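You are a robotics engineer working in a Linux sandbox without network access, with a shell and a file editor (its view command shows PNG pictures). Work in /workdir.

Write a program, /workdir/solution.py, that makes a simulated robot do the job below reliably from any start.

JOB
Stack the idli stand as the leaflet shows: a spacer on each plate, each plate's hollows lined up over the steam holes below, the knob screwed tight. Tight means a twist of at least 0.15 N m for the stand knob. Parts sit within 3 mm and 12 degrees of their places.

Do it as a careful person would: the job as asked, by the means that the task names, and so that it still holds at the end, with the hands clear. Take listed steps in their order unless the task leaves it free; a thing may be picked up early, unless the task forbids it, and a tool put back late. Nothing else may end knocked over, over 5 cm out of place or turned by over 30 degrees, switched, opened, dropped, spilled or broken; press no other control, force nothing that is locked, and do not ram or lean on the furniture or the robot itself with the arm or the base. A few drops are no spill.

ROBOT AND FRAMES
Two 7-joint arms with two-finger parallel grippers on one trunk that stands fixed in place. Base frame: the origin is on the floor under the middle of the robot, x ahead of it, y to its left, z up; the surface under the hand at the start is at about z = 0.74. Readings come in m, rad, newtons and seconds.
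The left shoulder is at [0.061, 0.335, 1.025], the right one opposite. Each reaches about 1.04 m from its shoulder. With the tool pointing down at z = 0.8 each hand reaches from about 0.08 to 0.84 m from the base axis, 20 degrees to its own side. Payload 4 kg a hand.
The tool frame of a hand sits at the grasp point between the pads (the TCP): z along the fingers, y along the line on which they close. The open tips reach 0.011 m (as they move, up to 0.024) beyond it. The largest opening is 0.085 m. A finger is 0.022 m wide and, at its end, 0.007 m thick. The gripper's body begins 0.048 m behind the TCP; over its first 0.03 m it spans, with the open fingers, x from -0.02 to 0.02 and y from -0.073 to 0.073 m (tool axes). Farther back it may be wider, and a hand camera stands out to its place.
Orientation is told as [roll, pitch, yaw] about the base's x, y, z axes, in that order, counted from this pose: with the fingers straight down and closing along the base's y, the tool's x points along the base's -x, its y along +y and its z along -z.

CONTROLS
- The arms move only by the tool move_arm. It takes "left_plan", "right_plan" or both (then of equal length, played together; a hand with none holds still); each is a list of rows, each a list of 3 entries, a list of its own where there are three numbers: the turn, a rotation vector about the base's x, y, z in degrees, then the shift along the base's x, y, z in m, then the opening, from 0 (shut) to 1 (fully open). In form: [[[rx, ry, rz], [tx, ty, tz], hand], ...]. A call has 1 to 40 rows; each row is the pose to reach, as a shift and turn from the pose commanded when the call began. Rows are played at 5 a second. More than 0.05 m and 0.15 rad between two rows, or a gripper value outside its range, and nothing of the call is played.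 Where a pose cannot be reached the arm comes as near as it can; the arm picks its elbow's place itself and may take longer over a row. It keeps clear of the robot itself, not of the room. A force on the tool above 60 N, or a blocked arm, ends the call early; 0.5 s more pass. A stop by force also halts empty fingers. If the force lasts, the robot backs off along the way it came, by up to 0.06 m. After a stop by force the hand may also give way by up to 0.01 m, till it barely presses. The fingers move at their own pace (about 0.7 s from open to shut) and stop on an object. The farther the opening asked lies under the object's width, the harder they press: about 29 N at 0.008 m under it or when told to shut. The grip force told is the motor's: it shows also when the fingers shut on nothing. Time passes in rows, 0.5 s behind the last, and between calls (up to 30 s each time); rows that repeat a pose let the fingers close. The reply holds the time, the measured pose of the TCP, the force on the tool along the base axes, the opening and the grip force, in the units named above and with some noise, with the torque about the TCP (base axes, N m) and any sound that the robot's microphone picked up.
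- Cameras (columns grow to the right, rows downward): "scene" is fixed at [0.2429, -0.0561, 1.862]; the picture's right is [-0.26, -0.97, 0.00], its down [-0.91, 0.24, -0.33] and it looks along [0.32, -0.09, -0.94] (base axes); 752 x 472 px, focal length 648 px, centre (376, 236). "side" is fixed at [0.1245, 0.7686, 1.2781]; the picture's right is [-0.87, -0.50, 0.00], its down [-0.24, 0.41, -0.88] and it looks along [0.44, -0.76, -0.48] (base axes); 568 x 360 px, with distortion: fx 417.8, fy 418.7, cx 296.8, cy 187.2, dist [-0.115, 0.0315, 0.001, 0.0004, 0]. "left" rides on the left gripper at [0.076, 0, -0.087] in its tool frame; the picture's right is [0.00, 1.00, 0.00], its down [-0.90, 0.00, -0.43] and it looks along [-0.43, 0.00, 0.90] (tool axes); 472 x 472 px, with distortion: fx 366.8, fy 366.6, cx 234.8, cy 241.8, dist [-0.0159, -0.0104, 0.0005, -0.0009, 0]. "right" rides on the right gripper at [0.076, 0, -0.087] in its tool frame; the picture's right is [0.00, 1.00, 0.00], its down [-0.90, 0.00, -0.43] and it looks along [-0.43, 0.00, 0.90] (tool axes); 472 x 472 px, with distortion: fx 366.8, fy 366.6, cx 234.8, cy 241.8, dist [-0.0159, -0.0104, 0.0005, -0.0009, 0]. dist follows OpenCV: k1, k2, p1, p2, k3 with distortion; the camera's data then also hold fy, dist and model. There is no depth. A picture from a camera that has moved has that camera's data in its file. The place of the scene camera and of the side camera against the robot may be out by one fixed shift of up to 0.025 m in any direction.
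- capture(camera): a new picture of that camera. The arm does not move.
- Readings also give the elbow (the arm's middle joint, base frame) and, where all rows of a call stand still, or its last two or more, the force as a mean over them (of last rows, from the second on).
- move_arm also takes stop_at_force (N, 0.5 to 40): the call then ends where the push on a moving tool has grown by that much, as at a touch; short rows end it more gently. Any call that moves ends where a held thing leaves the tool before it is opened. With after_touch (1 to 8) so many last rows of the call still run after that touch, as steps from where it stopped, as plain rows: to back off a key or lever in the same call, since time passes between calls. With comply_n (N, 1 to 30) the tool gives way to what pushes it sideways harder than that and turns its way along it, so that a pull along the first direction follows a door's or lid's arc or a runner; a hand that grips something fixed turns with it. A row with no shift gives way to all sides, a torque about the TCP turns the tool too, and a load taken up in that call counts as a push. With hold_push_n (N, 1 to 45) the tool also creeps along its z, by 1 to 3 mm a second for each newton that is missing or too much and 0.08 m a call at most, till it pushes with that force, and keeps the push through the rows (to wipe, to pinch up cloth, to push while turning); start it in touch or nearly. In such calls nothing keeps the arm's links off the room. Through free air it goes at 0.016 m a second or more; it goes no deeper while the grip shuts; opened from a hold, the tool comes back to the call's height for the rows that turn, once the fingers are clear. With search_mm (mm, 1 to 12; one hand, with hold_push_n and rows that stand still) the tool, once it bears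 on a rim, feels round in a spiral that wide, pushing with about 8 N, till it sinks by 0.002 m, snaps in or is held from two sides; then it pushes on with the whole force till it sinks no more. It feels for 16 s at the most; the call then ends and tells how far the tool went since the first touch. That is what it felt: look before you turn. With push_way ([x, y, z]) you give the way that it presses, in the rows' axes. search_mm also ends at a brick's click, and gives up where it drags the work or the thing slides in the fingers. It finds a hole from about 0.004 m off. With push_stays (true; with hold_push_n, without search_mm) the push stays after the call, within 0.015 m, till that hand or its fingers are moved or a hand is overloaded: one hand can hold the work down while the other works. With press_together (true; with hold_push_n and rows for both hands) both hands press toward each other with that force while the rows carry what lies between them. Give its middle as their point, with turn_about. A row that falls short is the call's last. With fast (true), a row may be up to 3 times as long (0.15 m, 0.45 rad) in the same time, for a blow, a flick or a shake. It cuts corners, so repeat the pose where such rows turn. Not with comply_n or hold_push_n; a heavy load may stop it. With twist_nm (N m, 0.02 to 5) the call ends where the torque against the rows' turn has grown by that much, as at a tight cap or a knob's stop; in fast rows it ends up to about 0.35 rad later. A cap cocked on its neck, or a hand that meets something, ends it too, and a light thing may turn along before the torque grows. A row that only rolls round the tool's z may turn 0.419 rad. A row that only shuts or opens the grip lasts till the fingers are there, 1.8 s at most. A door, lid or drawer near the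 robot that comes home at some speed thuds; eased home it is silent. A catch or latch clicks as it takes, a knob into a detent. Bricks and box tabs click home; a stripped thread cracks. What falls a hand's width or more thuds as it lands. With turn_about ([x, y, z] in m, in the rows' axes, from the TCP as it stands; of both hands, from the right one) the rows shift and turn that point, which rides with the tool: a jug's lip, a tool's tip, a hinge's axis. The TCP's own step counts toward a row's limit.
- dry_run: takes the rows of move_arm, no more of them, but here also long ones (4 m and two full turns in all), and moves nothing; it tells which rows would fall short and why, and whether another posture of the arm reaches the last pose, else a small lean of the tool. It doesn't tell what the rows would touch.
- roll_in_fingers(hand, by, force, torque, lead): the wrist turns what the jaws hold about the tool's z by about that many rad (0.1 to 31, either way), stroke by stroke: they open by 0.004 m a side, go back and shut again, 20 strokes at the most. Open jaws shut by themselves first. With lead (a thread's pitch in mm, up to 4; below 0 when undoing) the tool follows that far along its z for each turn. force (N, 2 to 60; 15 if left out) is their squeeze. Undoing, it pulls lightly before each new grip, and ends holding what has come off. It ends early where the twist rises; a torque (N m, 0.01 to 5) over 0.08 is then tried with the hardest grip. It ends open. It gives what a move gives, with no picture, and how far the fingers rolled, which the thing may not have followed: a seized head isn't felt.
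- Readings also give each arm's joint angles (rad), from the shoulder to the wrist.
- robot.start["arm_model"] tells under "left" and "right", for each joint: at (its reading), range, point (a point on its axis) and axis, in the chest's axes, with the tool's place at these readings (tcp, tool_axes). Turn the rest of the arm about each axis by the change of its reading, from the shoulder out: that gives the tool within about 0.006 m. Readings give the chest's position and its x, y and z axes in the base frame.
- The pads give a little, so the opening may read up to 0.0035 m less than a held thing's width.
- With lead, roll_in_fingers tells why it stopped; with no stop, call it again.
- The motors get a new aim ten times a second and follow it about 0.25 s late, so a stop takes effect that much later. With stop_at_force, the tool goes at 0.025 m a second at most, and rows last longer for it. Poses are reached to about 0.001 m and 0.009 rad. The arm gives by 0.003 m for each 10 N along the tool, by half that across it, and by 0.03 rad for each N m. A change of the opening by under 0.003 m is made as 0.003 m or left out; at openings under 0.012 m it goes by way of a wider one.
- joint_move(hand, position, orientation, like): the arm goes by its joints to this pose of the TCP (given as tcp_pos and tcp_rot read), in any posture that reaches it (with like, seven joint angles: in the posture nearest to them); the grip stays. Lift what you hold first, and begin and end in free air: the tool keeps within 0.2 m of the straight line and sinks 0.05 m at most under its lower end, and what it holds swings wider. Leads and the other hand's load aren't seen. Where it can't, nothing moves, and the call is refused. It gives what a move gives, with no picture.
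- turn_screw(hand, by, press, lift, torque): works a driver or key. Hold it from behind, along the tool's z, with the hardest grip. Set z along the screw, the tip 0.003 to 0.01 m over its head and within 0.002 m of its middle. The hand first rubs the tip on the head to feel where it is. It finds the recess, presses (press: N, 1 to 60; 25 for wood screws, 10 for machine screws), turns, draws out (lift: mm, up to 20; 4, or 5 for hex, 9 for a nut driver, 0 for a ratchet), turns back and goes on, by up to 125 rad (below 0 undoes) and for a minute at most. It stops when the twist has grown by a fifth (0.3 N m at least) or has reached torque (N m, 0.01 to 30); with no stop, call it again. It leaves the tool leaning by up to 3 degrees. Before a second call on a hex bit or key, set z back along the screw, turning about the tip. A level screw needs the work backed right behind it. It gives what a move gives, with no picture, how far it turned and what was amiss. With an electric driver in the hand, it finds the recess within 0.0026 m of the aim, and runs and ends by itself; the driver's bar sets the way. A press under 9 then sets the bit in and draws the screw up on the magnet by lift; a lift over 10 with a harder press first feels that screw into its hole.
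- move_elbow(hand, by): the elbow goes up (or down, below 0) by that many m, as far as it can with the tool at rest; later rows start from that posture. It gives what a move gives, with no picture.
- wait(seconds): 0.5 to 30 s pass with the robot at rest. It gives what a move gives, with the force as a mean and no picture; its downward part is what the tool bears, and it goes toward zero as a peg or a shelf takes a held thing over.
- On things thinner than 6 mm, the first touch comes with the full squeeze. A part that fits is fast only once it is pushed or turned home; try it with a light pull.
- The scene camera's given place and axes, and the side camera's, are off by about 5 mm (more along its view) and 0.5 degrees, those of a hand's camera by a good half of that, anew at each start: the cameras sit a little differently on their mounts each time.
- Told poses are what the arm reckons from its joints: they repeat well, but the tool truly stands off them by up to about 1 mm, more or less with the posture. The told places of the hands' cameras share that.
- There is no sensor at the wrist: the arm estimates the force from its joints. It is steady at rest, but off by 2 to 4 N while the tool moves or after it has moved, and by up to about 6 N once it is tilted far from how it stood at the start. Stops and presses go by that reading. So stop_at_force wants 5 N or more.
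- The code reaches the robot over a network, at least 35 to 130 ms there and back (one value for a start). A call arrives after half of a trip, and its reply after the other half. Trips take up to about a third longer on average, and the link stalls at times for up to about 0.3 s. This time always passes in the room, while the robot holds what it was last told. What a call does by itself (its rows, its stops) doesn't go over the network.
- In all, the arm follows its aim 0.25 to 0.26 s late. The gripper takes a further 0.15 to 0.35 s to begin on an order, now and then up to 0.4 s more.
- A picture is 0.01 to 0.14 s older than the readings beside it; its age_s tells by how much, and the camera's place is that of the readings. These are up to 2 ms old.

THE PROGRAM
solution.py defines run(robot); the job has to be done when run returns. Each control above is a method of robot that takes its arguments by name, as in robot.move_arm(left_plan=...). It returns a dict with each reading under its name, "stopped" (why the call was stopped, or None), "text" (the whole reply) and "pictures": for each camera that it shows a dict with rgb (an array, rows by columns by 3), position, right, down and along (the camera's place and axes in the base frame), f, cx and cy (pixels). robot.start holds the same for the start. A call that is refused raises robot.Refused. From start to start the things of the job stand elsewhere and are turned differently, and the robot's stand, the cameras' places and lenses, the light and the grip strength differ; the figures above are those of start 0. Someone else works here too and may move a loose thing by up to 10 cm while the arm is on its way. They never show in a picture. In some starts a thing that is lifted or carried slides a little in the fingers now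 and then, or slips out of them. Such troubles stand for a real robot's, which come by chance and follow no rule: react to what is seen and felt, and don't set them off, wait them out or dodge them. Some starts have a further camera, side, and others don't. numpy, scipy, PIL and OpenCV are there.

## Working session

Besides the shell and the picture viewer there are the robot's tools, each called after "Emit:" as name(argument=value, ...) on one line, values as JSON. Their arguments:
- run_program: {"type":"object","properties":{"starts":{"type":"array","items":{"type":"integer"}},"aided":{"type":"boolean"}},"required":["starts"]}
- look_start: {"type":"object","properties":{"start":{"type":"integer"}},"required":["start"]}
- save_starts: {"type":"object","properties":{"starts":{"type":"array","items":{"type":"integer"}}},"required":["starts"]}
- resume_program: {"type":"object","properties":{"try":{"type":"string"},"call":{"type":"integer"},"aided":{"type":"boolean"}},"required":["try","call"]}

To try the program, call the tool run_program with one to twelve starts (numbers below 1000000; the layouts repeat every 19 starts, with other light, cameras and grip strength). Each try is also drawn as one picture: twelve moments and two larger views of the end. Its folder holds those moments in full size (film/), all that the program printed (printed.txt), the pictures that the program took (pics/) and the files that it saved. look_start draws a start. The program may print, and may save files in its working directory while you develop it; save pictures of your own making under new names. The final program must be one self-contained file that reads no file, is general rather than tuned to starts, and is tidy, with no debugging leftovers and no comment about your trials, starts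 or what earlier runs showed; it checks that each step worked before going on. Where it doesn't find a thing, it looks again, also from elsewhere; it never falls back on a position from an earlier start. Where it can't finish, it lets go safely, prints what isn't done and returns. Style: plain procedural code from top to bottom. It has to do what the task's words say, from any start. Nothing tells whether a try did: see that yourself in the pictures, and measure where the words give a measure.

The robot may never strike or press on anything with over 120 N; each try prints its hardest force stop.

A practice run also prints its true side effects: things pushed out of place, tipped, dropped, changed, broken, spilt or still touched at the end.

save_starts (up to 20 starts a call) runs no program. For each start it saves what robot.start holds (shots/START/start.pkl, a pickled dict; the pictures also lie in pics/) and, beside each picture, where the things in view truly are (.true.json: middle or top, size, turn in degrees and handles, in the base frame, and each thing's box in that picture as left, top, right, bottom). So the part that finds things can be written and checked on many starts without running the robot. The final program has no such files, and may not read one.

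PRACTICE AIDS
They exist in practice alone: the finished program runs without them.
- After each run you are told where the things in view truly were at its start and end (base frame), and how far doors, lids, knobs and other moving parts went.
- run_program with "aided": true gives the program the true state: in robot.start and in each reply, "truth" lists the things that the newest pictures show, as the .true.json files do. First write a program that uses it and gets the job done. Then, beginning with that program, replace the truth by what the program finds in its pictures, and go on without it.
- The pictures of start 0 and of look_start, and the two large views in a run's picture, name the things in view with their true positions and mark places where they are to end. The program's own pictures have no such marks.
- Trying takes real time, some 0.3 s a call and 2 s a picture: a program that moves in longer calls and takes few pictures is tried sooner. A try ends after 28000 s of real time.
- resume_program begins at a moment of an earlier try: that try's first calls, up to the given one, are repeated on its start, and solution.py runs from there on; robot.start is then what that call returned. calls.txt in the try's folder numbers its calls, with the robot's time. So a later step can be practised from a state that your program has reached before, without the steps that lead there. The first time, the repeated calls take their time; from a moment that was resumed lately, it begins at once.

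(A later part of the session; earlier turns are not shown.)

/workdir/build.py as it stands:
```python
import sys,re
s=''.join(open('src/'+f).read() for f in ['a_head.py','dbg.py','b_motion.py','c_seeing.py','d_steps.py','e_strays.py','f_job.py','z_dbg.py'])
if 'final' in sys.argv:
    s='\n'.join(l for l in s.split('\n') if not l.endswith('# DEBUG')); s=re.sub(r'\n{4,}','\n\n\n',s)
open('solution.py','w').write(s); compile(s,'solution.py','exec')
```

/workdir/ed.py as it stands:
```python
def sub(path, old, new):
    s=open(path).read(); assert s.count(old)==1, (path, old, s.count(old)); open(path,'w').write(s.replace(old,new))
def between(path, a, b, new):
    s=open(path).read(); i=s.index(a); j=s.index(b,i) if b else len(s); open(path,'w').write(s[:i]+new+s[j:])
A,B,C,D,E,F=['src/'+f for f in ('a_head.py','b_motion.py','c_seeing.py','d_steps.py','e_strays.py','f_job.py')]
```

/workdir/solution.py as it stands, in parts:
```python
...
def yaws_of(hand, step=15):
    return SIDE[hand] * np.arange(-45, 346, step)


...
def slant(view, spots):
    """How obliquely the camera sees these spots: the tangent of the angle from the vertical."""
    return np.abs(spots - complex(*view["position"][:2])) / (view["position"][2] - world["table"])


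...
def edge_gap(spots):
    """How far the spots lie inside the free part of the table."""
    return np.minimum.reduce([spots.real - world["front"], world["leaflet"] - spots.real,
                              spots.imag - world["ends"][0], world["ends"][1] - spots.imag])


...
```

Emit:
run_program(starts=[2001,2002,2003,2004,2005,2006,2007,2008,2009,2010])

```text
start 2001: the program ran to its end; ended at 769 s after 400 calls; force stops 0; side effects: none; picture: runs/031_start2001/film.png
truly, at the start (base frame, m): idli stand base middle [0.47, 0.007, 0.824], turned -180.0 degrees; idli plate middle [0.582, 0.199, 0.754], turned 94.0 degrees; plate spacer middle [0.531, 0.388, 0.748], turned 7.0 degrees; idli plate middle [0.55, -0.2, 0.754], turned 65.0 degrees; plate spacer middle [0.585, 0.057, 0.748], turned -117.0 degrees; idli plate middle [0.388, 0.448, 0.754], turned 74.0 degrees; plate spacer middle [0.386, 0.291, 0.748], turned 165.0 degrees; idli plate middle [0.387, -0.358, 0.754], turned 98.0 degrees; plate spacer middle [0.607, -0.395, 0.748], turned -21.0 degrees; stand knob middle [0.328, -0.071, 0.755], turned 127.0 degrees; idli stand leaflet middle [0.816, 0.104, 0.873], turned -95.0 degrees
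truly, at the end (base frame, m): idli stand base middle [0.469, 0.008, 0.824], turned 175.0 degrees; idli plate middle [0.469, 0.008, 0.77], turned 59.0 degrees; plate spacer middle [0.469, 0.008, 0.824], turned -31.0 degrees; idli plate middle [0.47, 0.008, 0.802], turned 103.0 degrees; plate spacer middle [0.469, 0.008, 0.856], turned -154.0 degrees; idli plate middle [0.469, 0.008, 0.866], turned 11.0 degrees; plate spacer middle [0.469, 0.008, 0.792], turned -173.0 degrees; idli plate middle [0.469, 0.009, 0.834], turned 56.0 degrees; plate spacer middle [0.469, 0.009, 0.888], turned 32.0 degrees; stand knob middle [0.469, 0.008, 0.911], turned 68.0 degrees
Done: the stand is stacked, the knob took 0.38 N m.

start 2002: the program ran to its end; ended at 829 s after 452 calls; force stops 0; side effects: none; picture: runs/031_start2002/film.png
truly, at the start (base frame, m): idli stand base middle [0.578, 0.058, 0.824], turned 95.0 degrees; idli plate middle [0.599, 0.254, 0.754], turned 94.0 degrees; plate spacer middle [0.349, 0.013, 0.748], turned 68.0 degrees; idli plate middle [0.569, -0.165, 0.754], turned 74.0 degrees; plate spacer middle [0.343, 0.06, 0.748], turned 173.0 degrees; idli plate middle [0.463, 0.46, 0.754], turned 129.0 degrees; plate spacer middle [0.447, 0.175, 0.748], turned -53.0 degrees; idli plate middle [0.441, -0.442, 0.754], turned -4.0 degrees; plate spacer middle [0.422, -0.169, 0.748], turned 141.0 degrees; stand knob middle [0.476, 0.078, 0.755], turned 90.0 degrees; idli stand leaflet middle [0.867, -0.022, 0.873], turned -87.0 degrees
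truly, at the end (base frame, m): idli stand base middle [0.578, 0.063, 0.824], turned 91.0 degrees; idli plate middle [0.579, 0.063, 0.77], turned 89.0 degrees; plate spacer middle [0.579, 0.063, 0.888], turned 91.0 degrees; idli plate middle [0.578, 0.063, 0.802], turned 44.0 degrees; plate spacer middle [0.579, 0.063, 0.856], turned 137.0 degrees; idli plate middle [0.579, 0.063, 0.834], turned 87.0 degrees; plate spacer middle [0.579, 0.062, 0.792], turned -28.0 degrees; idli plate middle [0.579, 0.063, 0.866], turned -49.0 degrees; plate spacer middle [0.578, 0.063, 0.824], turned 103.0 degrees; stand knob middle [0.578, 0.063, 0.911], turned 12.0 degrees; idli stand leaflet middle [0.867, -0.022, 0.873], turned -87.0 degrees
Done: the stand is stacked, the knob took 0.35 N m.

start 2003: the program ran to its end; ended at 760 s after 414 calls; force stops 0; side effects: none; picture: runs/031_start2003/film.png
truly, at the start (base frame, m): idli stand base middle [0.51, 0.0, 0.824], turned 90.0 degrees; idli plate middle [0.568, 0.242, 0.754], turned 98.0 degrees; plate spacer middle [0.329, 0.072, 0.748], turned 5.0 degrees; idli plate middle [0.55, -0.2, 0.754], turned 65.0 degrees; plate spacer middle [0.358, -0.064, 0.748], turned -16.0 degrees; idli plate middle [0.397, 0.355, 0.754], turned 123.0 degrees; plate spacer middle [0.334, 0.124, 0.748], turned 143.0 degrees; idli plate middle [0.41, -0.36, 0.754], turned 103.0 degrees; plate spacer middle [0.621, -0.014, 0.748], turned 81.0 degrees; stand knob middle [0.352, -0.194, 0.755], turned -37.0 degrees
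truly, at the end (base frame, m): idli stand base middle [0.511, 0.002, 0.824], turned 80.0 degrees; idli plate middle [0.511, 0.002, 0.802], turned 99.0 degrees; plate spacer middle [0.511, 0.002, 0.856], turned -36.0 degrees; idli plate middle [0.511, 0.002, 0.77], turned 54.0 degrees; plate spacer middle [0.511, 0.001, 0.792], turned -28.0 degrees; idli plate middle [0.511, 0.001, 0.834], turned 144.0 degrees; plate spacer middle [0.511, 0.001, 0.888], turned 130.0 degrees; idli plate middle [0.511, 0.001, 0.866], turned 97.0 degrees; plate spacer middle [0.511, 0.002, 0.824], turned 36.0 degrees; stand knob middle [0.511, 0.002, 0.911], turned -102.0 degrees; idli stand leaflet middle [0.809, 0.094, 0.873], turned -85.0 degrees
Done: the stand is stacked, the knob took 0.36 N m.

start 2004: the program ran to its end; ended at 766 s after 405 calls; force stops 0; side effects: none; picture: runs/031_start2004/film.png
truly, at the start (base frame, m): idli stand base middle [0.66, 0.05, 0.824], turned 90.0 degrees; idli plate middle [0.658, 0.253, 0.754], turned 89.0 degrees; plate spacer middle [0.533, 0.361, 0.748], turned -115.0 degrees; idli plate middle [0.7, -0.15, 0.754], turned 65.0 degrees; plate spacer middle [0.49, -0.18, 0.748], turned -12.0 degrees; idli plate middle [0.679, 0.515, 0.754], turned -84.0 degrees; plate spacer middle [0.45, 0.127, 0.748], turned -51.0 degrees; idli plate middle [0.565, -0.337, 0.754], turned 85.0 degrees; plate spacer middle [0.56, 0.001, 0.748], turned -27.0 degrees; stand knob middle [0.484, 0.005, 0.755], turned -150.0 degrees; idli stand leaflet middle [0.953, -0.048, 0.873], turned -88.0 degrees
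truly, at the end (base frame, m): idli stand base middle [0.663, 0.055, 0.824], turned 82.0 degrees; idli plate middle [0.663, 0.055, 0.77], turned 82.0 degrees; plate spacer middle [0.663, 0.055, 0.888], turned -92.0 degrees; idli plate middle [0.663, 0.055, 0.802], turned 36.0 degrees; plate spacer middle [0.663, 0.055, 0.856], turned -81.0 degrees; idli plate middle [0.663, 0.056, 0.866], turned -145.0 degrees; plate spacer middle [0.663, 0.055, 0.824], turned -88.0 degrees; idli plate middle [0.663, 0.055, 0.834], turned 80.0 degrees; plate spacer middle [0.663, 0.055, 0.792], turned -64.0 degrees; stand knob middle [0.663, 0.055, 0.911], turned 130.0 degrees
Done: the stand is stacked, the knob took 0.25 N m.

start 2005: the program ran to its end; ended at 982 s after 519 calls; force stops 0; side effects: none; picture: runs/031_start2005/film.png
truly, at the start (base frame, m): idli stand base middle [0.472, -0.012, 0.824], turned 18.0 degrees; idli plate middle [0.577, 0.232, 0.754], turned 103.0 degrees; plate spacer middle [0.585, -0.05, 0.748], turned 146.0 degrees; idli plate middle [0.605, -0.235, 0.754], turned -93.0 degrees; plate spacer middle [0.337, -0.227, 0.748], turned -11.0 degrees; idli plate middle [0.398, 0.325, 0.754], turned 119.0 degrees; plate spacer middle [0.364, -0.019, 0.748], turned 95.0 degrees; idli plate middle [0.514, -0.503, 0.754], turned 179.0 degrees; plate spacer middle [0.321, -0.047, 0.748], turned -167.0 degrees; stand knob middle [0.429, -0.149, 0.755], turned -17.0 degrees; idli stand leaflet middle [0.833, -0.048, 0.873], turned -91.0 degrees
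truly, at the end (base frame, m): idli stand base middle [0.477, -0.014, 0.824], turned 10.0 degrees; idli plate middle [0.478, -0.014, 0.77], turned 66.0 degrees; plate spacer middle [0.477, -0.014, 0.824], turned 137.0 degrees; idli plate middle [0.477, -0.014, 0.802], turned -71.0 degrees; plate spacer middle [0.478, -0.014, 0.888], turned -21.0 degrees; idli plate middle [0.477, -0.014, 0.834], turned 155.0 degrees; plate spacer middle [0.477, -0.014, 0.856], turned 87.0 degrees; idli plate middle [0.478, -0.014, 0.866], turned -158.0 degrees; plate spacer middle [0.477, -0.014, 0.792], turned 178.0 degrees; stand knob middle [0.477, -0.014, 0.911], turned -65.0 degrees
Setback: a plate is no longer where it was.
Setback: a part slipped out of the left hand.
Done: the stand is stacked, the knob took 0.28 N m.

start 2006: the program ran to its end; ended at 800 s after 427 calls; force stops 0; side effects: none; picture: runs/031_start2006/film.png
truly, at the start (base frame, m): idli stand base middle [0.603, 0.06, 0.824], turned 93.0 degrees; idli plate middle [0.661, 0.28, 0.754], turned 110.0 degrees; plate spacer middle [0.454, -0.118, 0.748], turned 18.0 degrees; idli plate middle [0.65, -0.15, 0.754], turned 65.0 degrees; plate spacer middle [0.403, 0.074, 0.748], turned 3.0 degrees; idli plate middle [0.545, 0.449, 0.754], turned 119.0 degrees; plate spacer middle [0.5, 0.119, 0.748], turned -151.0 degrees; idli plate middle [0.567, -0.37, 0.754], turned 117.0 degrees; plate spacer middle [0.474, 0.051, 0.748], turned -97.0 degrees; stand knob middle [0.721, 0.068, 0.755], turned -112.0 degrees
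truly, at the end (base frame, m): idli stand base middle [0.605, 0.061, 0.824], turned 84.0 degrees; idli plate middle [0.606, 0.061, 0.802], turned 101.0 degrees; plate spacer middle [0.606, 0.06, 0.856], turned -24.0 degrees; idli plate middle [0.606, 0.061, 0.77], turned 56.0 degrees; plate spacer middle [0.606, 0.061, 0.824], turned -37.0 degrees; idli plate middle [0.606, 0.06, 0.834], turned 55.0 degrees; plate spacer middle [0.606, 0.06, 0.792], turned -165.0 degrees; idli plate middle [0.606, 0.06, 0.866], turned 99.0 degrees; plate spacer middle [0.605, 0.061, 0.888], turned -117.0 degrees; stand knob middle [0.605, 0.061, 0.911], turned -105.0 degrees
Done: the stand is stacked, the knob took 0.34 N m.

start 2007: the program ran to its end; ended at 1102 s after 644 calls; force stops 0; side effects: none; picture: runs/031_start2007/film.png
truly, at the start (base frame, m): idli stand base middle [0.716, -0.043, 0.824], turned -1.0 degrees; idli plate middle [0.68, 0.173, 0.754], turned 112.0 degrees; plate spacer middle [0.524, -0.233, 0.748], turned -177.0 degrees; idli plate middle [0.697, -0.254, 0.754], turned 76.0 degrees; plate spacer middle [0.428, -0.073, 0.748], turned -74.0 degrees; idli plate middle [0.529, 0.326, 0.754], turned 118.0 degrees; plate spacer middle [0.518, -0.058, 0.748], turned 136.0 degrees; idli plate middle [0.496, -0.407, 0.754], turned 92.0 degrees; plate spacer middle [0.515, -0.173, 0.748], turned 129.0 degrees; stand knob middle [0.43, -0.157, 0.755], turned -165.0 degrees
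truly, at the end (base frame, m): idli stand base middle [0.725, -0.036, 0.824], turned -17.0 degrees; idli plate middle [0.726, -0.036, 0.802], turned 104.0 degrees; plate spacer middle [0.725, -0.036, 0.856], turned 112.0 degrees; idli plate middle [0.726, -0.036, 0.77], turned 60.0 degrees; plate spacer middle [0.726, -0.036, 0.888], turned -151.0 degrees; idli plate middle [0.726, -0.036, 0.834], turned 148.0 degrees; plate spacer middle [0.726, -0.036, 0.792], turned 91.0 degrees; idli plate middle [0.726, -0.036, 0.866], turned 12.0 degrees; plate spacer middle [0.725, -0.036, 0.824], turned 45.0 degrees; stand knob middle [0.725, -0.036, 0.911], turned 62.0 degrees
Done: the stand is stacked, the knob took 0.41 N m.

start 2008: the program ran to its end; ended at 807 s after 431 calls; force stops 0; side effects: none; picture: runs/031_start2008/film.png
truly, at the start (base frame, m): idli stand base middle [0.581, 0.053, 0.824], turned 87.0 degrees; idli plate middle [0.605, 0.27, 0.754], turned 112.0 degrees; plate spacer middle [0.368, 0.045, 0.748], turned 40.0 degrees; idli plate middle [0.581, -0.161, 0.754], turned 77.0 degrees; plate spacer middle [0.429, 0.073, 0.748], turned -105.0 degrees; idli plate middle [0.447, 0.405, 0.754], turned 123.0 degrees; plate spacer middle [0.456, 0.011, 0.748], turned 177.0 degrees; idli plate middle [0.553, -0.419, 0.754], turned -26.0 degrees; plate spacer middle [0.401, -0.075, 0.748], turned -99.0 degrees; stand knob middle [0.418, 0.231, 0.755], turned 168.0 degrees; idli stand leaflet middle [0.893, -0.022, 0.873], turned -87.0 degrees
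truly, at the end (base frame, m): idli stand base middle [0.583, 0.052, 0.824], turned 77.0 degrees; idli plate middle [0.584, 0.052, 0.77], turned 101.0 degrees; plate spacer middle [0.584, 0.052, 0.792], turned -9.0 degrees; idli plate middle [0.584, 0.052, 0.802], turned 55.0 degrees; plate spacer middle [0.584, 0.052, 0.824], turned -86.0 degrees; idli plate middle [0.584, 0.052, 0.834], turned 100.0 degrees; plate spacer middle [0.584, 0.052, 0.888], turned 164.0 degrees; idli plate middle [0.584, 0.052, 0.866], turned -36.0 degrees; plate spacer middle [0.584, 0.052, 0.856], turned -81.0 degrees; stand knob middle [0.583, 0.052, 0.911], turned 102.0 degrees; idli stand leaflet middle [0.893, -0.022, 0.873], turned -87.0 degrees
Done: the stand is stacked, the knob took 0.23 N m.

start 2009: the program ran to its end; ended at 798 s after 416 calls; force stops 0; side effects: none; picture: runs/031_start2009/film.png
truly, at the start (base frame, m): idli stand base middle [0.56, -0.1, 0.824], turned 90.0 degrees; idli plate middle [0.616, 0.093, 0.754], turned 101.0 degrees; plate spacer middle [0.383, -0.06, 0.748], turned -160.0 degrees; idli plate middle [0.605, -0.306, 0.754], turned 63.0 degrees; plate spacer middle [0.394, 0.0, 0.748], turned -62.0 degrees; idli plate middle [0.465, 0.348, 0.754], turned 157.0 degrees; plate spacer middle [0.438, 0.058, 0.748], turned 165.0 degrees; idli plate middle [0.485, -0.513, 0.754], turned 109.0 degrees; plate spacer middle [0.369, -0.187, 0.748], turned -134.0 degrees; stand knob middle [0.446, 0.002, 0.755], turned -50.0 degrees
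truly, at the end (base frame, m): idli stand base middle [0.563, -0.099, 0.824], turned 78.0 degrees; idli plate middle [0.563, -0.099, 0.77], turned 89.0 degrees; plate spacer middle [0.563, -0.099, 0.792], turned 156.0 degrees; idli plate middle [0.563, -0.099, 0.802], turned 44.0 degrees; plate spacer middle [0.563, -0.099, 0.856], turned -11.0 degrees; idli plate middle [0.563, -0.099, 0.866], turned 133.0 degrees; plate spacer middle [0.563, -0.099, 0.888], turned 151.0 degrees; idli plate middle [0.563, -0.099, 0.834], turned 88.0 degrees; plate spacer middle [0.563, -0.099, 0.824], turned -116.0 degrees; stand knob middle [0.563, -0.099, 0.911], turned -109.0 degrees
Done: the stand is stacked, the knob took 0.26 N m.

start 2010: the program ran to its end; ended at 1037 s after 559 calls; force stops 0; side effects: none; picture: runs/031_start2010/film.png
truly, at the start (base frame, m): idli stand base middle [0.534, 0.007, 0.824], turned 95.0 degrees; idli plate middle [0.57, 0.216, 0.754], turned 93.0 degrees; plate spacer middle [0.4, 0.118, 0.748], turned 109.0 degrees; idli plate middle [0.55, -0.2, 0.754], turned 65.0 degrees; plate spacer middle [0.358, -0.176, 0.748], turned -131.0 degrees; idli plate middle [0.394, 0.372, 0.754], turned 125.0 degrees; plate spacer middle [0.371, 0.051, 0.748], turned 72.0 degrees; idli plate middle [0.482, -0.417, 0.754], turned 85.0 degrees; plate spacer middle [0.426, -0.031, 0.748], turned 137.0 degrees; stand knob middle [0.366, -0.015, 0.755], turned 95.0 degrees; idli stand leaflet middle [0.835, -0.03, 0.873], turned -83.0 degrees
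truly, at the end (base frame, m): idli stand base middle [0.537, 0.008, 0.824], turned 89.0 degrees; idli plate middle [0.537, 0.007, 0.802], turned 103.0 degrees; plate spacer middle [0.537, 0.007, 0.824], turned 101.0 degrees; idli plate middle [0.538, 0.008, 0.77], turned 58.0 degrees; plate spacer middle [0.537, 0.008, 0.856], turned -109.0 degrees; idli plate middle [0.537, 0.008, 0.834], turned 147.0 degrees; plate spacer middle [0.538, 0.008, 0.888], turned 91.0 degrees; idli plate middle [0.538, 0.008, 0.866], turned 102.0 degrees; plate spacer middle [0.537, 0.008, 0.792], turned 98.0 degrees; stand knob middle [0.537, 0.008, 0.911], turned 31.0 degrees; idli stand leaflet middle [0.835, -0.03, 0.873], turned -83.0 degrees
Setback: a part slipped out of the left hand.
Setback: a spacer is no longer where it was.
Setback: a part slipped out of the right hand.
Done: the stand is stacked, the knob took 0.29 N m.
```

```bash
cd /workdir && cmp solution.py final_v1.py && ls runs | tail -14 && for r in runs/031_*; do echo "$r: $(tr '\n' '|' < $r/printed.txt)"; done; ls runs/031_start2010 runs/031_start2010/film; awk 'length > 125 {print NR": "$0}' solution.py
```

```text
027_start113
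028_start108
029_start108
030_start108
031_start2001
031_start2002
031_start2003
031_start2004
031_start2005
031_start2006
031_start2007
031_start2008
031_start2009
031_start2010
runs/031_start2001: Done: the stand is stacked, the knob took 0.38 N m.|
runs/031_start2002: Done: the stand is stacked, the knob took 0.35 N m.|
runs/031_start2003: Done: the stand is stacked, the knob took 0.36 N m.|
runs/031_start2004: Done: the stand is stacked, the knob took 0.25 N m.|
runs/031_start2005: Setback: a plate is no longer where it was.|Setback: a part slipped out of the left hand.|Done: the stand is stacked, the knob took 0.28 N m.|
runs/031_start2006: Done: the stand is stacked, the knob took 0.34 N m.|
runs/031_start2007: Done: the stand is stacked, the knob took 0.41 N m.|
runs/031_start2008: Done: the stand is stacked, the knob took 0.23 N m.|
runs/031_start2009: Done: the stand is stacked, the knob took 0.26 N m.|
runs/031_start2010: Setback: a part slipped out of the left hand.|Setback: a spacer is no longer where it was.|Setback: a part slipped out of the right hand.|Done: the stand is stacked, the knob took 0.29 N m.|
runs/031_start2010:
calls.txt
film
film.png
pics
printed.txt
solution.py

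runs/031_start2010/film:
00_0s.png
01_66s.png
02_92s.png
03_144s.png
04_201s.png
05_254s.png
06_360s.png
07_446s.png
08_612s.png
09_838s.png
10_931s.png
11_1037s.png
377:             turns = np.arange(-90, 91, 30) if wanted_yaw is None else (wanted_yaw - thing["yaw"]) % 90 + np.arange(-180, 91, 90)
490:         widths = 4 * np.sqrt(np.linalg.eigvalsh(np.cov(spots[window][inside].real, spots[window][inside].imag, bias=True)) + 1e-12)
500:                     "rise": range_ * (1 - 1 / abs(factor)), "holes": model, "pixels": project(view, level_points(seen, height))}
630:     for view, sighting in sorted(sightings, key=lambda pair: slant(pair[0], pair[1]["at"]) - len(pair[1].get("holes", ())) / 6):
674:         landed = [plate for view in views for plate in find_plates(view, top_deck(world["stacked"] + 1), world["stand"], 0.03)]
826:     dislike += 5 * np.maximum(elbow_room - radius - gaps, 0) + 50 * np.maximum(0.015 - np.minimum(gaps, edge_gap(spots) - radius), 0)
1006:         poses = np.concatenate([grip_poses("knob", world["stand"], ROD_TOP - KNOB_LEAD_IN, yaws_of(hand), lean) for lean in (0, 10, -10, -20, -30)])
```

View /workdir/runs/031_start2010/film.png

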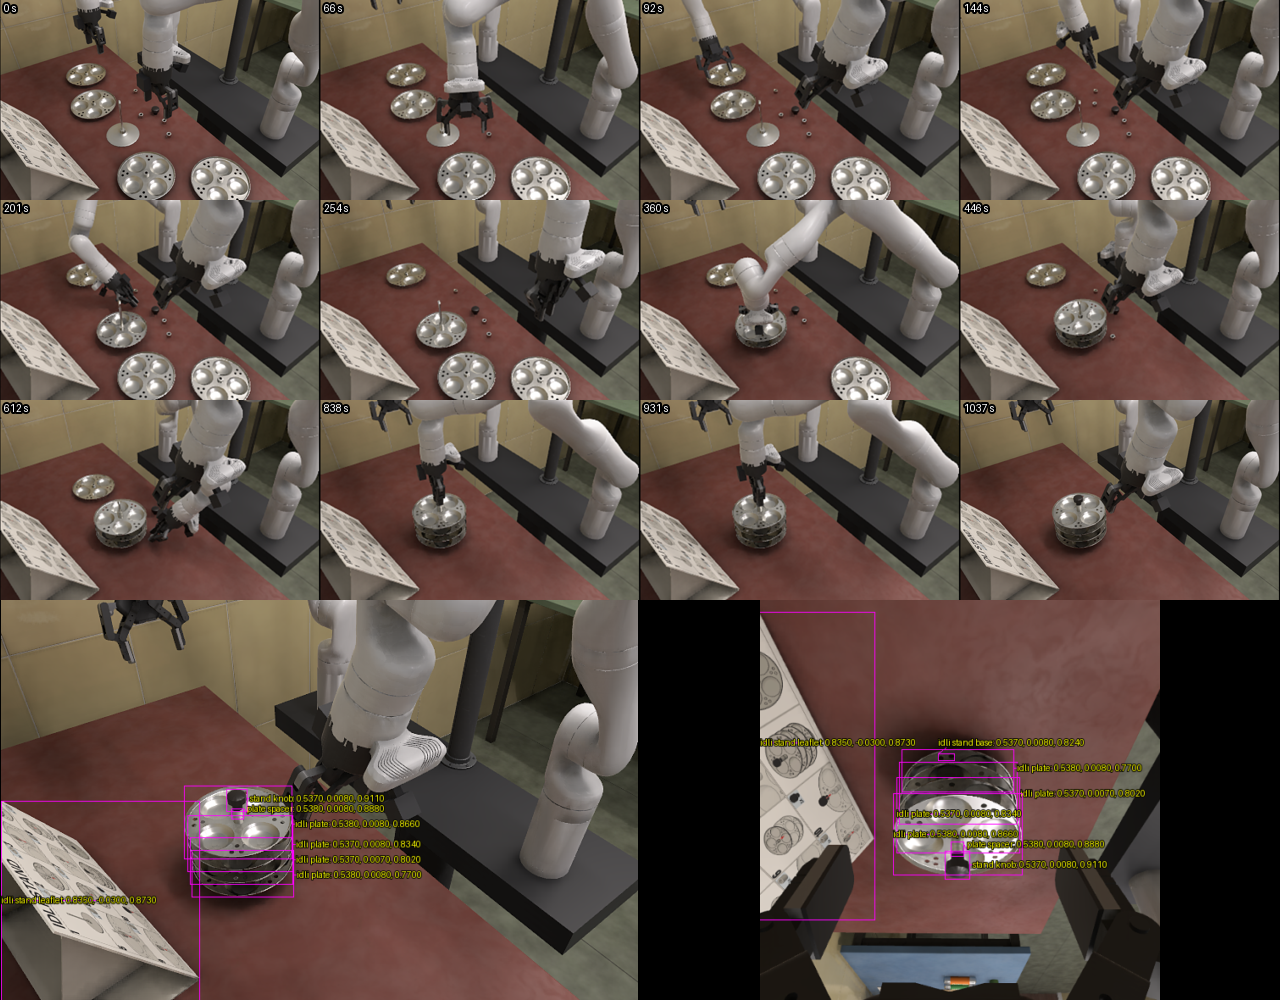

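View /workdir/runs/031_start2005/film.png

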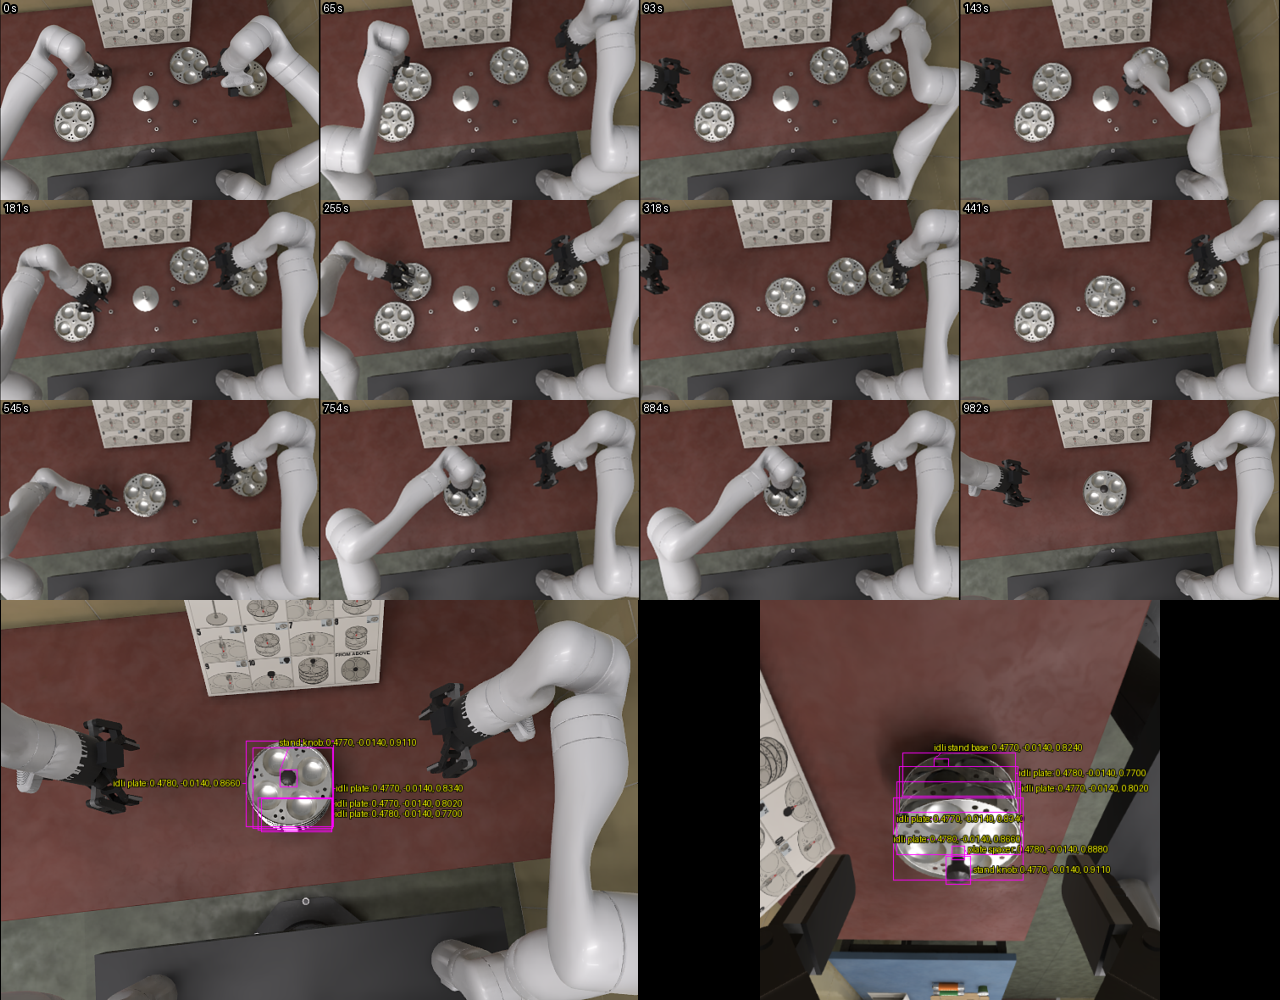

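```bash
cd /workdir && python - <<'E'
from ed import *
sub(B, '''            turns = np.arange(-90, 91, 30) if wanted_yaw is None else (wanted_yaw - thing["yaw"]) % 90 + np.arange(-180, 91, 90)
''', '''            turns = (np.arange(-90, 91, 30) if wanted_yaw is None
                     else (wanted_yaw - thing["yaw"]) % 90 + np.arange(-180, 91, 90))
''')
sub(C, '''np.linalg.eigvalsh(np.cov(spots[window][inside].real, spots[window][inside].imag, bias=True)) + 1e-12)''',
 '''np.linalg.eigvalsh(
            np.cov(spots[window][inside].real, spots[window][inside].imag, bias=True)) + 1e-12)''')
sub(C, '''"holes": model, "pixels": project''', '''"holes": model,
                    "pixels": project''')
sub(D, '''sorted(sightings, key=lambda pair: slant(''', '''sorted(sightings,
                                 key=lambda pair: slant(''')
sub(D, '''        landed = [plate for view in views for plate in''', '''        landed = [plate for view in views
                  for plate in''')
sub(D, '''    dislike += 5 * np.maximum(elbow_room - radius - gaps, 0) + 50 * np.maximum(0.015 - np.minimum(gaps, edge_gap(spots) - radius), 0)''',
 '''    dislike += (5 * np.maximum(elbow_room - radius - gaps, 0)
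                + 50 * np.maximum(0.015 - np.minimum(gaps, edge_gap(spots) - radius), 0))''')
sub(D, '''yaws_of(hand), lean) for lean in (0, 10, -10, -20, -30)])''', '''yaws_of(hand), lean)
                                for lean in (0, 10, -10, -20, -30)])''')
E
python build.py final && python - <<'E'
import ast
print("same code:", ast.dump(ast.parse(open('/workdir/solution.py').read())) == ast.dump(ast.parse(open('/workdir/final_v1.py').read())))
E
awk 'length > 125' solution.py | wc -l; grep -n "#" solution.py | grep -v "^[0-9]*:# ----" | cut -c1-150; cp solution.py final_v2.py
```

```text
same code: True
0
25:BELLY = {"plate": 0.012, "spacer": 0.0, "knob": 0.0}    # how far a part hangs below its bore
26:DECK = 0.0144           # height of a plate's steam holes over its lowest point
27:COLLAR = 0.028          # height of the face that the first plate rests on
28:LEVEL = 0.016           # what a plate or a spacer adds to the stack
31:KNOB_LEAD_IN = 0.005    # how far the knob slips over the rod before its thread takes
33:RUN_DOWN = 1890         # degrees that the knob turns before it nears the stack
34:FINE_TURN = 7.5         # degrees that it is turned at a time from there on
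35:TIGHT = 0.15            # N m
36:STAND_TURN = 20         # degrees that the stand may turn along with the knob before it is turned back
39:# Height and radius of the outline that a round thing shows from above.
41:# The shape of a part, measured along its axis from its waist, where it is gripped: the waist's height,
42:# its cylinders (lower end, upper end, radius) and the mouths of its bore.
48:LIKENESS = {"plate": 0.45, "spacer": 0.45, "knob": 0.38}    # share of its edges by which a part is known for sure
49:TIPPING = {"plate": 60, "spacer": 30, "knob": 18}           # tilt in degrees from which a part rights itself
60:PLAY = 0.016            # the fingers open this much wider than the part
61:SQUEEZE = 0.012         # and are told to shut this much narrower
62:TRAVEL = 0.2            # height of the fingertips at which the hand and its load clear the rod
64:ATTEMPTS = 10           # at one step, before the job is given up
65:SEARCHES = 4            # in vain for a missing part, before the job is given up
66:# Balls (x, y, z, radius in the tool frame) that cover the hand and the wrist, fingers left out.
71:# The same for one finger, with y counted from its pad.
75:GRID = np.arange(0.15, 1.1, 0.005)[None] + 1j * np.arange(-1, 1, 0.005)[:, None]    # spots by which the table is mapped
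77:reading = {}    # the newest readings
78:aim = {}        # per hand: the commanded pose, TCP and opening
79:mount = {}      # per hand: how its camera really sits, as a shift and a turn
80:world = {}      # what is known of the table and the things on it
952:        # The plate may have turned a little as the fingers shut.
1358:        # After a second vain search the work goes on: the part may lie under one of the loose plates.
```

Emit:
run_program(starts=[2011,2012,2013,2014,2015,2016,2017,2018,2019,2020])

```text
start 2011: the program ran to its end; ended at 864 s after 420 calls; force stops 0; side effects: none; picture: runs/032_start2011/film.png
truly, at the start (base frame, m): idli stand base middle [0.445, 0.002, 0.824], turned 180.0 degrees; idli plate middle [0.561, 0.229, 0.754], turned 72.0 degrees; plate spacer middle [0.331, 0.159, 0.748], turned -68.0 degrees; idli plate middle [0.55, -0.2, 0.754], turned 65.0 degrees; plate spacer middle [0.305, -0.082, 0.748], turned -46.0 degrees; idli plate middle [0.397, 0.355, 0.754], turned 123.0 degrees; plate spacer middle [0.327, -0.036, 0.748], turned -142.0 degrees; idli plate middle [0.483, -0.387, 0.754], turned 70.0 degrees; plate spacer middle [0.361, -0.218, 0.748], turned -116.0 degrees; stand knob middle [0.361, 0.107, 0.755], turned -13.0 degrees; idli stand leaflet middle [0.827, 0.053, 0.873], turned -95.0 degrees
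truly, at the end (base frame, m): idli stand base middle [0.45, 0.003, 0.824], turned 174.0 degrees; idli plate middle [0.45, 0.002, 0.802], turned 44.0 degrees; plate spacer middle [0.45, 0.003, 0.888], turned -76.0 degrees; idli plate middle [0.45, 0.003, 0.77], turned 89.0 degrees; plate spacer middle [0.451, 0.003, 0.792], turned -62.0 degrees; idli plate middle [0.451, 0.003, 0.834], turned 88.0 degrees; plate spacer middle [0.451, 0.003, 0.856], turned -148.0 degrees; idli plate middle [0.451, 0.003, 0.866], turned 132.0 degrees; plate spacer middle [0.45, 0.002, 0.824], turned -111.0 degrees; stand knob middle [0.45, 0.003, 0.911], turned -60.0 degrees
Done: the stand is stacked, the knob took 0.23 N m.

start 2012: the program ran to its end; ended at 808 s after 427 calls; force stops 0; side effects: none; picture: runs/032_start2012/film.png
truly, at the start (base frame, m): idli stand base middle [0.544, 0.038, 0.824], turned 104.0 degrees; idli plate middle [0.547, 0.233, 0.754], turned 96.0 degrees; plate spacer middle [0.674, -0.008, 0.748], turned 162.0 degrees; idli plate middle [0.68, -0.246, 0.754], turned 3.0 degrees; plate spacer middle [0.41, 0.033, 0.748], turned 126.0 degrees; idli plate middle [0.531, 0.503, 0.754], turned 10.0 degrees; plate spacer middle [0.44, 0.361, 0.748], turned 146.0 degrees; idli plate middle [0.445, -0.309, 0.754], turned 18.0 degrees; plate spacer middle [0.465, -0.132, 0.748], turned 124.0 degrees; stand knob middle [0.365, 0.162, 0.755], turned -145.0 degrees; idli stand leaflet middle [0.826, 0.148, 0.873], turned -88.0 degrees
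truly, at the end (base frame, m): idli stand base middle [0.544, 0.039, 0.824], turned 96.0 degrees; idli plate middle [0.545, 0.039, 0.77], turned 88.0 degrees; plate spacer middle [0.545, 0.039, 0.792], turned -173.0 degrees; idli plate middle [0.545, 0.039, 0.802], turned 42.0 degrees; plate spacer middle [0.545, 0.039, 0.856], turned 119.0 degrees; idli plate middle [0.545, 0.04, 0.866], turned -49.0 degrees; plate spacer middle [0.544, 0.04, 0.888], turned 137.0 degrees; idli plate middle [0.545, 0.04, 0.834], turned -3.0 degrees; plate spacer middle [0.545, 0.039, 0.824], turned 84.0 degrees; stand knob middle [0.544, 0.039, 0.911], turned 166.0 degrees
Done: the stand is stacked, the knob took 0.28 N m.

start 2013: the program ran to its end; ended at 871 s after 476 calls; force stops 0; side effects: none; picture: runs/032_start2013/film.png
truly, at the start (base frame, m): idli stand base middle [0.566, -0.096, 0.824], turned 89.0 degrees; idli plate middle [0.522, 0.123, 0.754], turned 90.0 degrees; plate spacer middle [0.424, -0.099, 0.748], turned -13.0 degrees; idli plate middle [0.6, -0.297, 0.754], turned 65.0 degrees; plate spacer middle [0.4, -0.147, 0.748], turned 122.0 degrees; idli plate middle [0.459, 0.379, 0.754], turned -161.0 degrees; plate spacer middle [0.346, 0.039, 0.748], turned -30.0 degrees; idli plate middle [0.465, -0.452, 0.754], turned 76.0 degrees; plate spacer middle [0.399, 0.086, 0.748], turned 4.0 degrees; stand knob middle [0.414, -0.285, 0.755], turned -160.0 degrees; idli stand leaflet middle [0.861, -0.121, 0.873], turned -93.0 degrees
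truly, at the end (base frame, m): idli stand base middle [0.618, -0.117, 0.824], turned 91.0 degrees; idli plate middle [0.618, -0.117, 0.802], turned 113.0 degrees; plate spacer middle [0.619, -0.117, 0.792], turned 19.0 degrees; idli plate middle [0.618, -0.117, 0.77], turned 69.0 degrees; plate spacer middle [0.618, -0.117, 0.824], turned -179.0 degrees; idli plate middle [0.619, -0.117, 0.866], turned -156.0 degrees; plate spacer middle [0.619, -0.117, 0.856], turned -57.0 degrees; idli plate middle [0.619, -0.117, 0.834], turned 70.0 degrees; plate spacer middle [0.618, -0.117, 0.888], turned 103.0 degrees; stand knob middle [0.618, -0.117, 0.911], turned 110.0 degrees; idli stand leaflet middle [0.861, -0.121, 0.873], turned -93.0 degrees
Setback: the stand is no longer where it was.
Done: the stand is stacked, the knob took 0.30 N m.

start 2014: the program ran to its end; ended at 1036 s after 569 calls; force stops 0; side effects: none; picture: runs/032_start2014/film.png
truly, at the start (base frame, m): idli stand base middle [0.679, -0.045, 0.824], turned 95.0 degrees; idli plate middle [0.71, 0.148, 0.754], turned 94.0 degrees; plate spacer middle [0.539, -0.175, 0.748], turned 108.0 degrees; idli plate middle [0.7, -0.25, 0.754], turned 65.0 degrees; plate spacer middle [0.575, 0.027, 0.748], turned -140.0 degrees; idli plate middle [0.684, 0.379, 0.754], turned 5.0 degrees; plate spacer middle [0.532, -0.283, 0.748], turned 133.0 degrees; idli plate middle [0.596, -0.445, 0.754], turned 119.0 degrees; plate spacer middle [0.456, -0.057, 0.748], turned -15.0 degrees; stand knob middle [0.509, 0.081, 0.755], turned -61.0 degrees
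truly, at the end (base frame, m): idli stand base middle [0.683, -0.045, 0.824], turned 83.0 degrees; idli plate middle [0.683, -0.045, 0.77], turned 83.0 degrees; plate spacer middle [0.683, -0.045, 0.856], turned 36.0 degrees; idli plate middle [0.683, -0.045, 0.802], turned 38.0 degrees; plate spacer middle [0.683, -0.045, 0.888], turned -153.0 degrees; idli plate middle [0.683, -0.045, 0.834], turned -7.0 degrees; plate spacer middle [0.683, -0.045, 0.824], turned 96.0 degrees; idli plate middle [0.683, -0.045, 0.866], turned 127.0 degrees; plate spacer middle [0.683, -0.045, 0.792], turned 33.0 degrees; stand knob middle [0.683, -0.045, 0.911], turned -157.0 degrees
Setback: a part slipped out of the left hand.
Setback: a spacer is no longer where it was.
Done: the stand is stacked, the knob took 0.29 N m.

start 2015: the program ran to its end; ended at 843 s after 441 calls; force stops 0; side effects: none; picture: runs/032_start2015/film.png
truly, at the start (base frame, m): idli stand base middle [0.638, -0.058, 0.824], turned 8.0 degrees; idli plate middle [0.62, 0.147, 0.754], turned 92.0 degrees; plate spacer middle [0.372, -0.176, 0.748], turned 5.0 degrees; idli plate middle [0.656, -0.268, 0.754], turned 180.0 degrees; plate spacer middle [0.473, -0.073, 0.748], turned 101.0 degrees; idli plate middle [0.528, 0.441, 0.754], turned 138.0 degrees; plate spacer middle [0.478, 0.082, 0.748], turned -150.0 degrees; idli plate middle [0.434, -0.391, 0.754], turned 89.0 degrees; plate spacer middle [0.459, 0.126, 0.748], turned -60.0 degrees; stand knob middle [0.478, -0.179, 0.755], turned 40.0 degrees
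truly, at the end (base frame, m): idli stand base middle [0.638, -0.057, 0.824], turned 1.0 degrees; idli plate middle [0.639, -0.057, 0.77], turned 85.0 degrees; plate spacer middle [0.638, -0.057, 0.824], turned 15.0 degrees; idli plate middle [0.638, -0.057, 0.802], turned -141.0 degrees; plate spacer middle [0.639, -0.058, 0.792], turned 124.0 degrees; idli plate middle [0.638, -0.057, 0.866], turned 128.0 degrees; plate spacer middle [0.638, -0.057, 0.856], turned -118.0 degrees; idli plate middle [0.638, -0.057, 0.834], turned 83.0 degrees; plate spacer middle [0.638, -0.057, 0.888], turned -9.0 degrees; stand knob middle [0.638, -0.057, 0.911], turned -52.0 degrees; idli stand leaflet middle [0.876, -0.131, 0.873], turned -86.0 degrees
Setback: a part slipped out of the right hand.
Done: the stand is stacked, the knob took 0.32 N m.

start 2016: the program ran to its end; ended at 775 s after 406 calls; force stops 0; side effects: none; picture: runs/032_start2016/film.png
truly, at the start (base frame, m): idli stand base middle [0.663, -0.085, 0.824], turned 91.0 degrees; idli plate middle [0.712, 0.129, 0.754], turned 91.0 degrees; plate spacer middle [0.509, -0.002, 0.748], turned -18.0 degrees; idli plate middle [0.719, -0.316, 0.754], turned 57.0 degrees; plate spacer middle [0.467, -0.298, 0.748], turned 177.0 degrees; idli plate middle [0.547, 0.255, 0.754], turned 123.0 degrees; plate spacer middle [0.547, -0.187, 0.748], turned 156.0 degrees; idli plate middle [0.551, -0.438, 0.754], turned 93.0 degrees; plate spacer middle [0.511, 0.069, 0.748], turned 75.0 degrees; stand knob middle [0.488, -0.11, 0.755], turned 132.0 degrees
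truly, at the end (base frame, m): idli stand base middle [0.663, -0.082, 0.824], turned 86.0 degrees; idli plate middle [0.664, -0.082, 0.77], turned 86.0 degrees; plate spacer middle [0.663, -0.082, 0.824], turned 5.0 degrees; idli plate middle [0.663, -0.082, 0.802], turned 42.0 degrees; plate spacer middle [0.664, -0.082, 0.888], turned 140.0 degrees; idli plate middle [0.663, -0.083, 0.866], turned 130.0 degrees; plate spacer middle [0.664, -0.082, 0.792], turned 121.0 degrees; idli plate middle [0.663, -0.082, 0.834], turned 85.0 degrees; plate spacer middle [0.664, -0.082, 0.856], turned 132.0 degrees; stand knob middle [0.663, -0.082, 0.911], turned 117.0 degrees
Done: the stand is stacked, the knob took 0.30 N m.

start 2017: the program ran to its end; ended at 856 s after 457 calls; force stops 0; side effects: none; picture: runs/032_start2017/film.png
truly, at the start (base frame, m): idli stand base middle [0.495, -0.038, 0.824], turned 91.0 degrees; idli plate middle [0.535, 0.148, 0.754], turned 88.0 degrees; plate spacer middle [0.357, -0.118, 0.748], turned -52.0 degrees; idli plate middle [0.55, -0.25, 0.754], turned 65.0 degrees; plate spacer middle [0.297, -0.279, 0.748], turned -135.0 degrees; idli plate middle [0.417, 0.41, 0.754], turned 59.0 degrees; plate spacer middle [0.369, -0.173, 0.748], turned 0.0 degrees; idli plate middle [0.471, -0.462, 0.754], turned 116.0 degrees; plate spacer middle [0.639, -0.085, 0.748], turned 13.0 degrees; stand knob middle [0.328, 0.014, 0.755], turned -134.0 degrees
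truly, at the end (base frame, m): idli stand base middle [0.495, -0.035, 0.824], turned 84.0 degrees; idli plate middle [0.495, -0.035, 0.77], turned 81.0 degrees; plate spacer middle [0.495, -0.035, 0.792], turned -60.0 degrees; idli plate middle [0.495, -0.035, 0.802], turned 36.0 degrees; plate spacer middle [0.496, -0.036, 0.888], turned -173.0 degrees; idli plate middle [0.496, -0.035, 0.866], turned 34.0 degrees; plate spacer middle [0.496, -0.035, 0.856], turned -7.0 degrees; idli plate middle [0.496, -0.035, 0.834], turned 170.0 degrees; plate spacer middle [0.496, -0.036, 0.824], turned -25.0 degrees; stand knob middle [0.495, -0.035, 0.911], turned 148.0 degrees
Setback: a plate is no longer where it was.
Done: the stand is stacked, the knob took 0.32 N m.

start 2018: the program ran to its end; ended at 814 s after 425 calls; force stops 0; side effects: none; picture: runs/032_start2018/film.png
truly, at the start (base frame, m): idli stand base middle [0.552, -0.045, 0.824], turned 86.0 degrees; idli plate middle [0.617, 0.165, 0.754], turned 102.0 degrees; plate spacer middle [0.46, 0.131, 0.748], turned -90.0 degrees; idli plate middle [0.625, -0.262, 0.754], turned 87.0 degrees; plate spacer middle [0.418, -0.03, 0.748], turned 102.0 degrees; idli plate middle [0.447, 0.305, 0.754], turned 123.0 degrees; plate spacer middle [0.391, 0.145, 0.748], turned 88.0 degrees; idli plate middle [0.434, -0.386, 0.754], turned 96.0 degrees; plate spacer middle [0.452, -0.193, 0.748], turned -115.0 degrees; stand knob middle [0.464, 0.083, 0.755], turned -42.0 degrees; idli stand leaflet middle [0.864, -0.016, 0.873], turned -86.0 degrees
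truly, at the end (base frame, m): idli stand base middle [0.556, -0.04, 0.824], turned 81.0 degrees; idli plate middle [0.557, -0.04, 0.802], turned 67.0 degrees; plate spacer middle [0.557, -0.04, 0.856], turned -97.0 degrees; idli plate middle [0.556, -0.04, 0.77], turned 113.0 degrees; plate spacer middle [0.557, -0.04, 0.824], turned 88.0 degrees; idli plate middle [0.556, -0.039, 0.866], turned 156.0 degrees; plate spacer middle [0.556, -0.04, 0.888], turned 110.0 degrees; idli plate middle [0.557, -0.04, 0.834], turned 111.0 degrees; plate spacer middle [0.556, -0.04, 0.792], turned -147.0 degrees; stand knob middle [0.556, -0.04, 0.911], turned -90.0 degrees
Done: the stand is stacked, the knob took 0.33 N m.

start 2019: the program ran to its end; ended at 1202 s after 591 calls; force stops 0; side effects: none; picture: runs/032_start2019/film.png
truly, at the start (base frame, m): idli stand base middle [0.641, -0.041, 0.824], turned 86.0 degrees; idli plate middle [0.692, 0.149, 0.754], turned 99.0 degrees; plate spacer middle [0.498, -0.032, 0.748], turned 121.0 degrees; idli plate middle [0.701, -0.249, 0.754], turned 67.0 degrees; plate spacer middle [0.489, -0.243, 0.748], turned 14.0 degrees; idli plate middle [0.547, 0.305, 0.754], turned 123.0 degrees; plate spacer middle [0.562, 0.126, 0.748], turned -83.0 degrees; idli plate middle [0.579, -0.494, 0.754], turned 2.0 degrees; plate spacer middle [0.547, 0.072, 0.748], turned -169.0 degrees; stand knob middle [0.505, -0.178, 0.755], turned -29.0 degrees
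truly, at the end (base frame, m): idli stand base middle [0.64, -0.039, 0.824], turned 75.0 degrees; idli plate middle [0.64, -0.039, 0.77], turned 87.0 degrees; plate spacer middle [0.64, -0.039, 0.856], turned 78.0 degrees; idli plate middle [0.641, -0.039, 0.802], turned 44.0 degrees; plate spacer middle [0.641, -0.039, 0.888], turned -81.0 degrees; idli plate middle [0.641, -0.039, 0.834], turned 179.0 degrees; plate spacer middle [0.641, -0.038, 0.824], turned -66.0 degrees; idli plate middle [0.641, -0.038, 0.866], turned 44.0 degrees; plate spacer middle [0.64, -0.039, 0.792], turned -152.0 degrees; stand knob middle [0.64, -0.039, 0.911], turned -128.0 degrees; idli stand leaflet middle [0.963, -0.123, 0.873], turned -89.0 degrees
Setback: a part slipped out of the right hand.
Setback: a part slipped out of the right hand.
Done: the stand is stacked, the knob took 0.32 N m.

start 2020: the program ran to its end; ended at 838 s after 456 calls; force stops 0; side effects: none; picture: runs/032_start2020/film.png
truly, at the start (base frame, m): idli stand base middle [0.47, 0.007, 0.824], turned -180.0 degrees; idli plate middle [0.582, 0.199, 0.754], turned 94.0 degrees; plate spacer middle [0.531, 0.388, 0.748], turned 7.0 degrees; idli plate middle [0.55, -0.2, 0.754], turned 65.0 degrees; plate spacer middle [0.585, 0.057, 0.748], turned -117.0 degrees; idli plate middle [0.388, 0.448, 0.754], turned 74.0 degrees; plate spacer middle [0.386, 0.291, 0.748], turned 165.0 degrees; idli plate middle [0.387, -0.358, 0.754], turned 98.0 degrees; plate spacer middle [0.607, -0.395, 0.748], turned -21.0 degrees; stand knob middle [0.328, -0.071, 0.755], turned 127.0 degrees; idli stand leaflet middle [0.816, 0.104, 0.873], turned -95.0 degrees
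truly, at the end (base frame, m): idli stand base middle [0.473, 0.007, 0.824], turned 173.0 degrees; idli plate middle [0.473, 0.007, 0.77], turned 57.0 degrees; plate spacer middle [0.472, 0.007, 0.824], turned -34.0 degrees; idli plate middle [0.473, 0.007, 0.802], turned 101.0 degrees; plate spacer middle [0.472, 0.007, 0.856], turned -155.0 degrees; idli plate middle [0.473, 0.007, 0.866], turned 10.0 degrees; plate spacer middle [0.473, 0.007, 0.792], turned -175.0 degrees; idli plate middle [0.473, 0.007, 0.834], turned 55.0 degrees; plate spacer middle [0.473, 0.007, 0.888], turned 29.0 degrees; stand knob middle [0.473, 0.007, 0.911], turned 72.0 degrees
Setback: a plate is no longer where it was.
Done: the stand is stacked, the knob took 0.33 N m.
```

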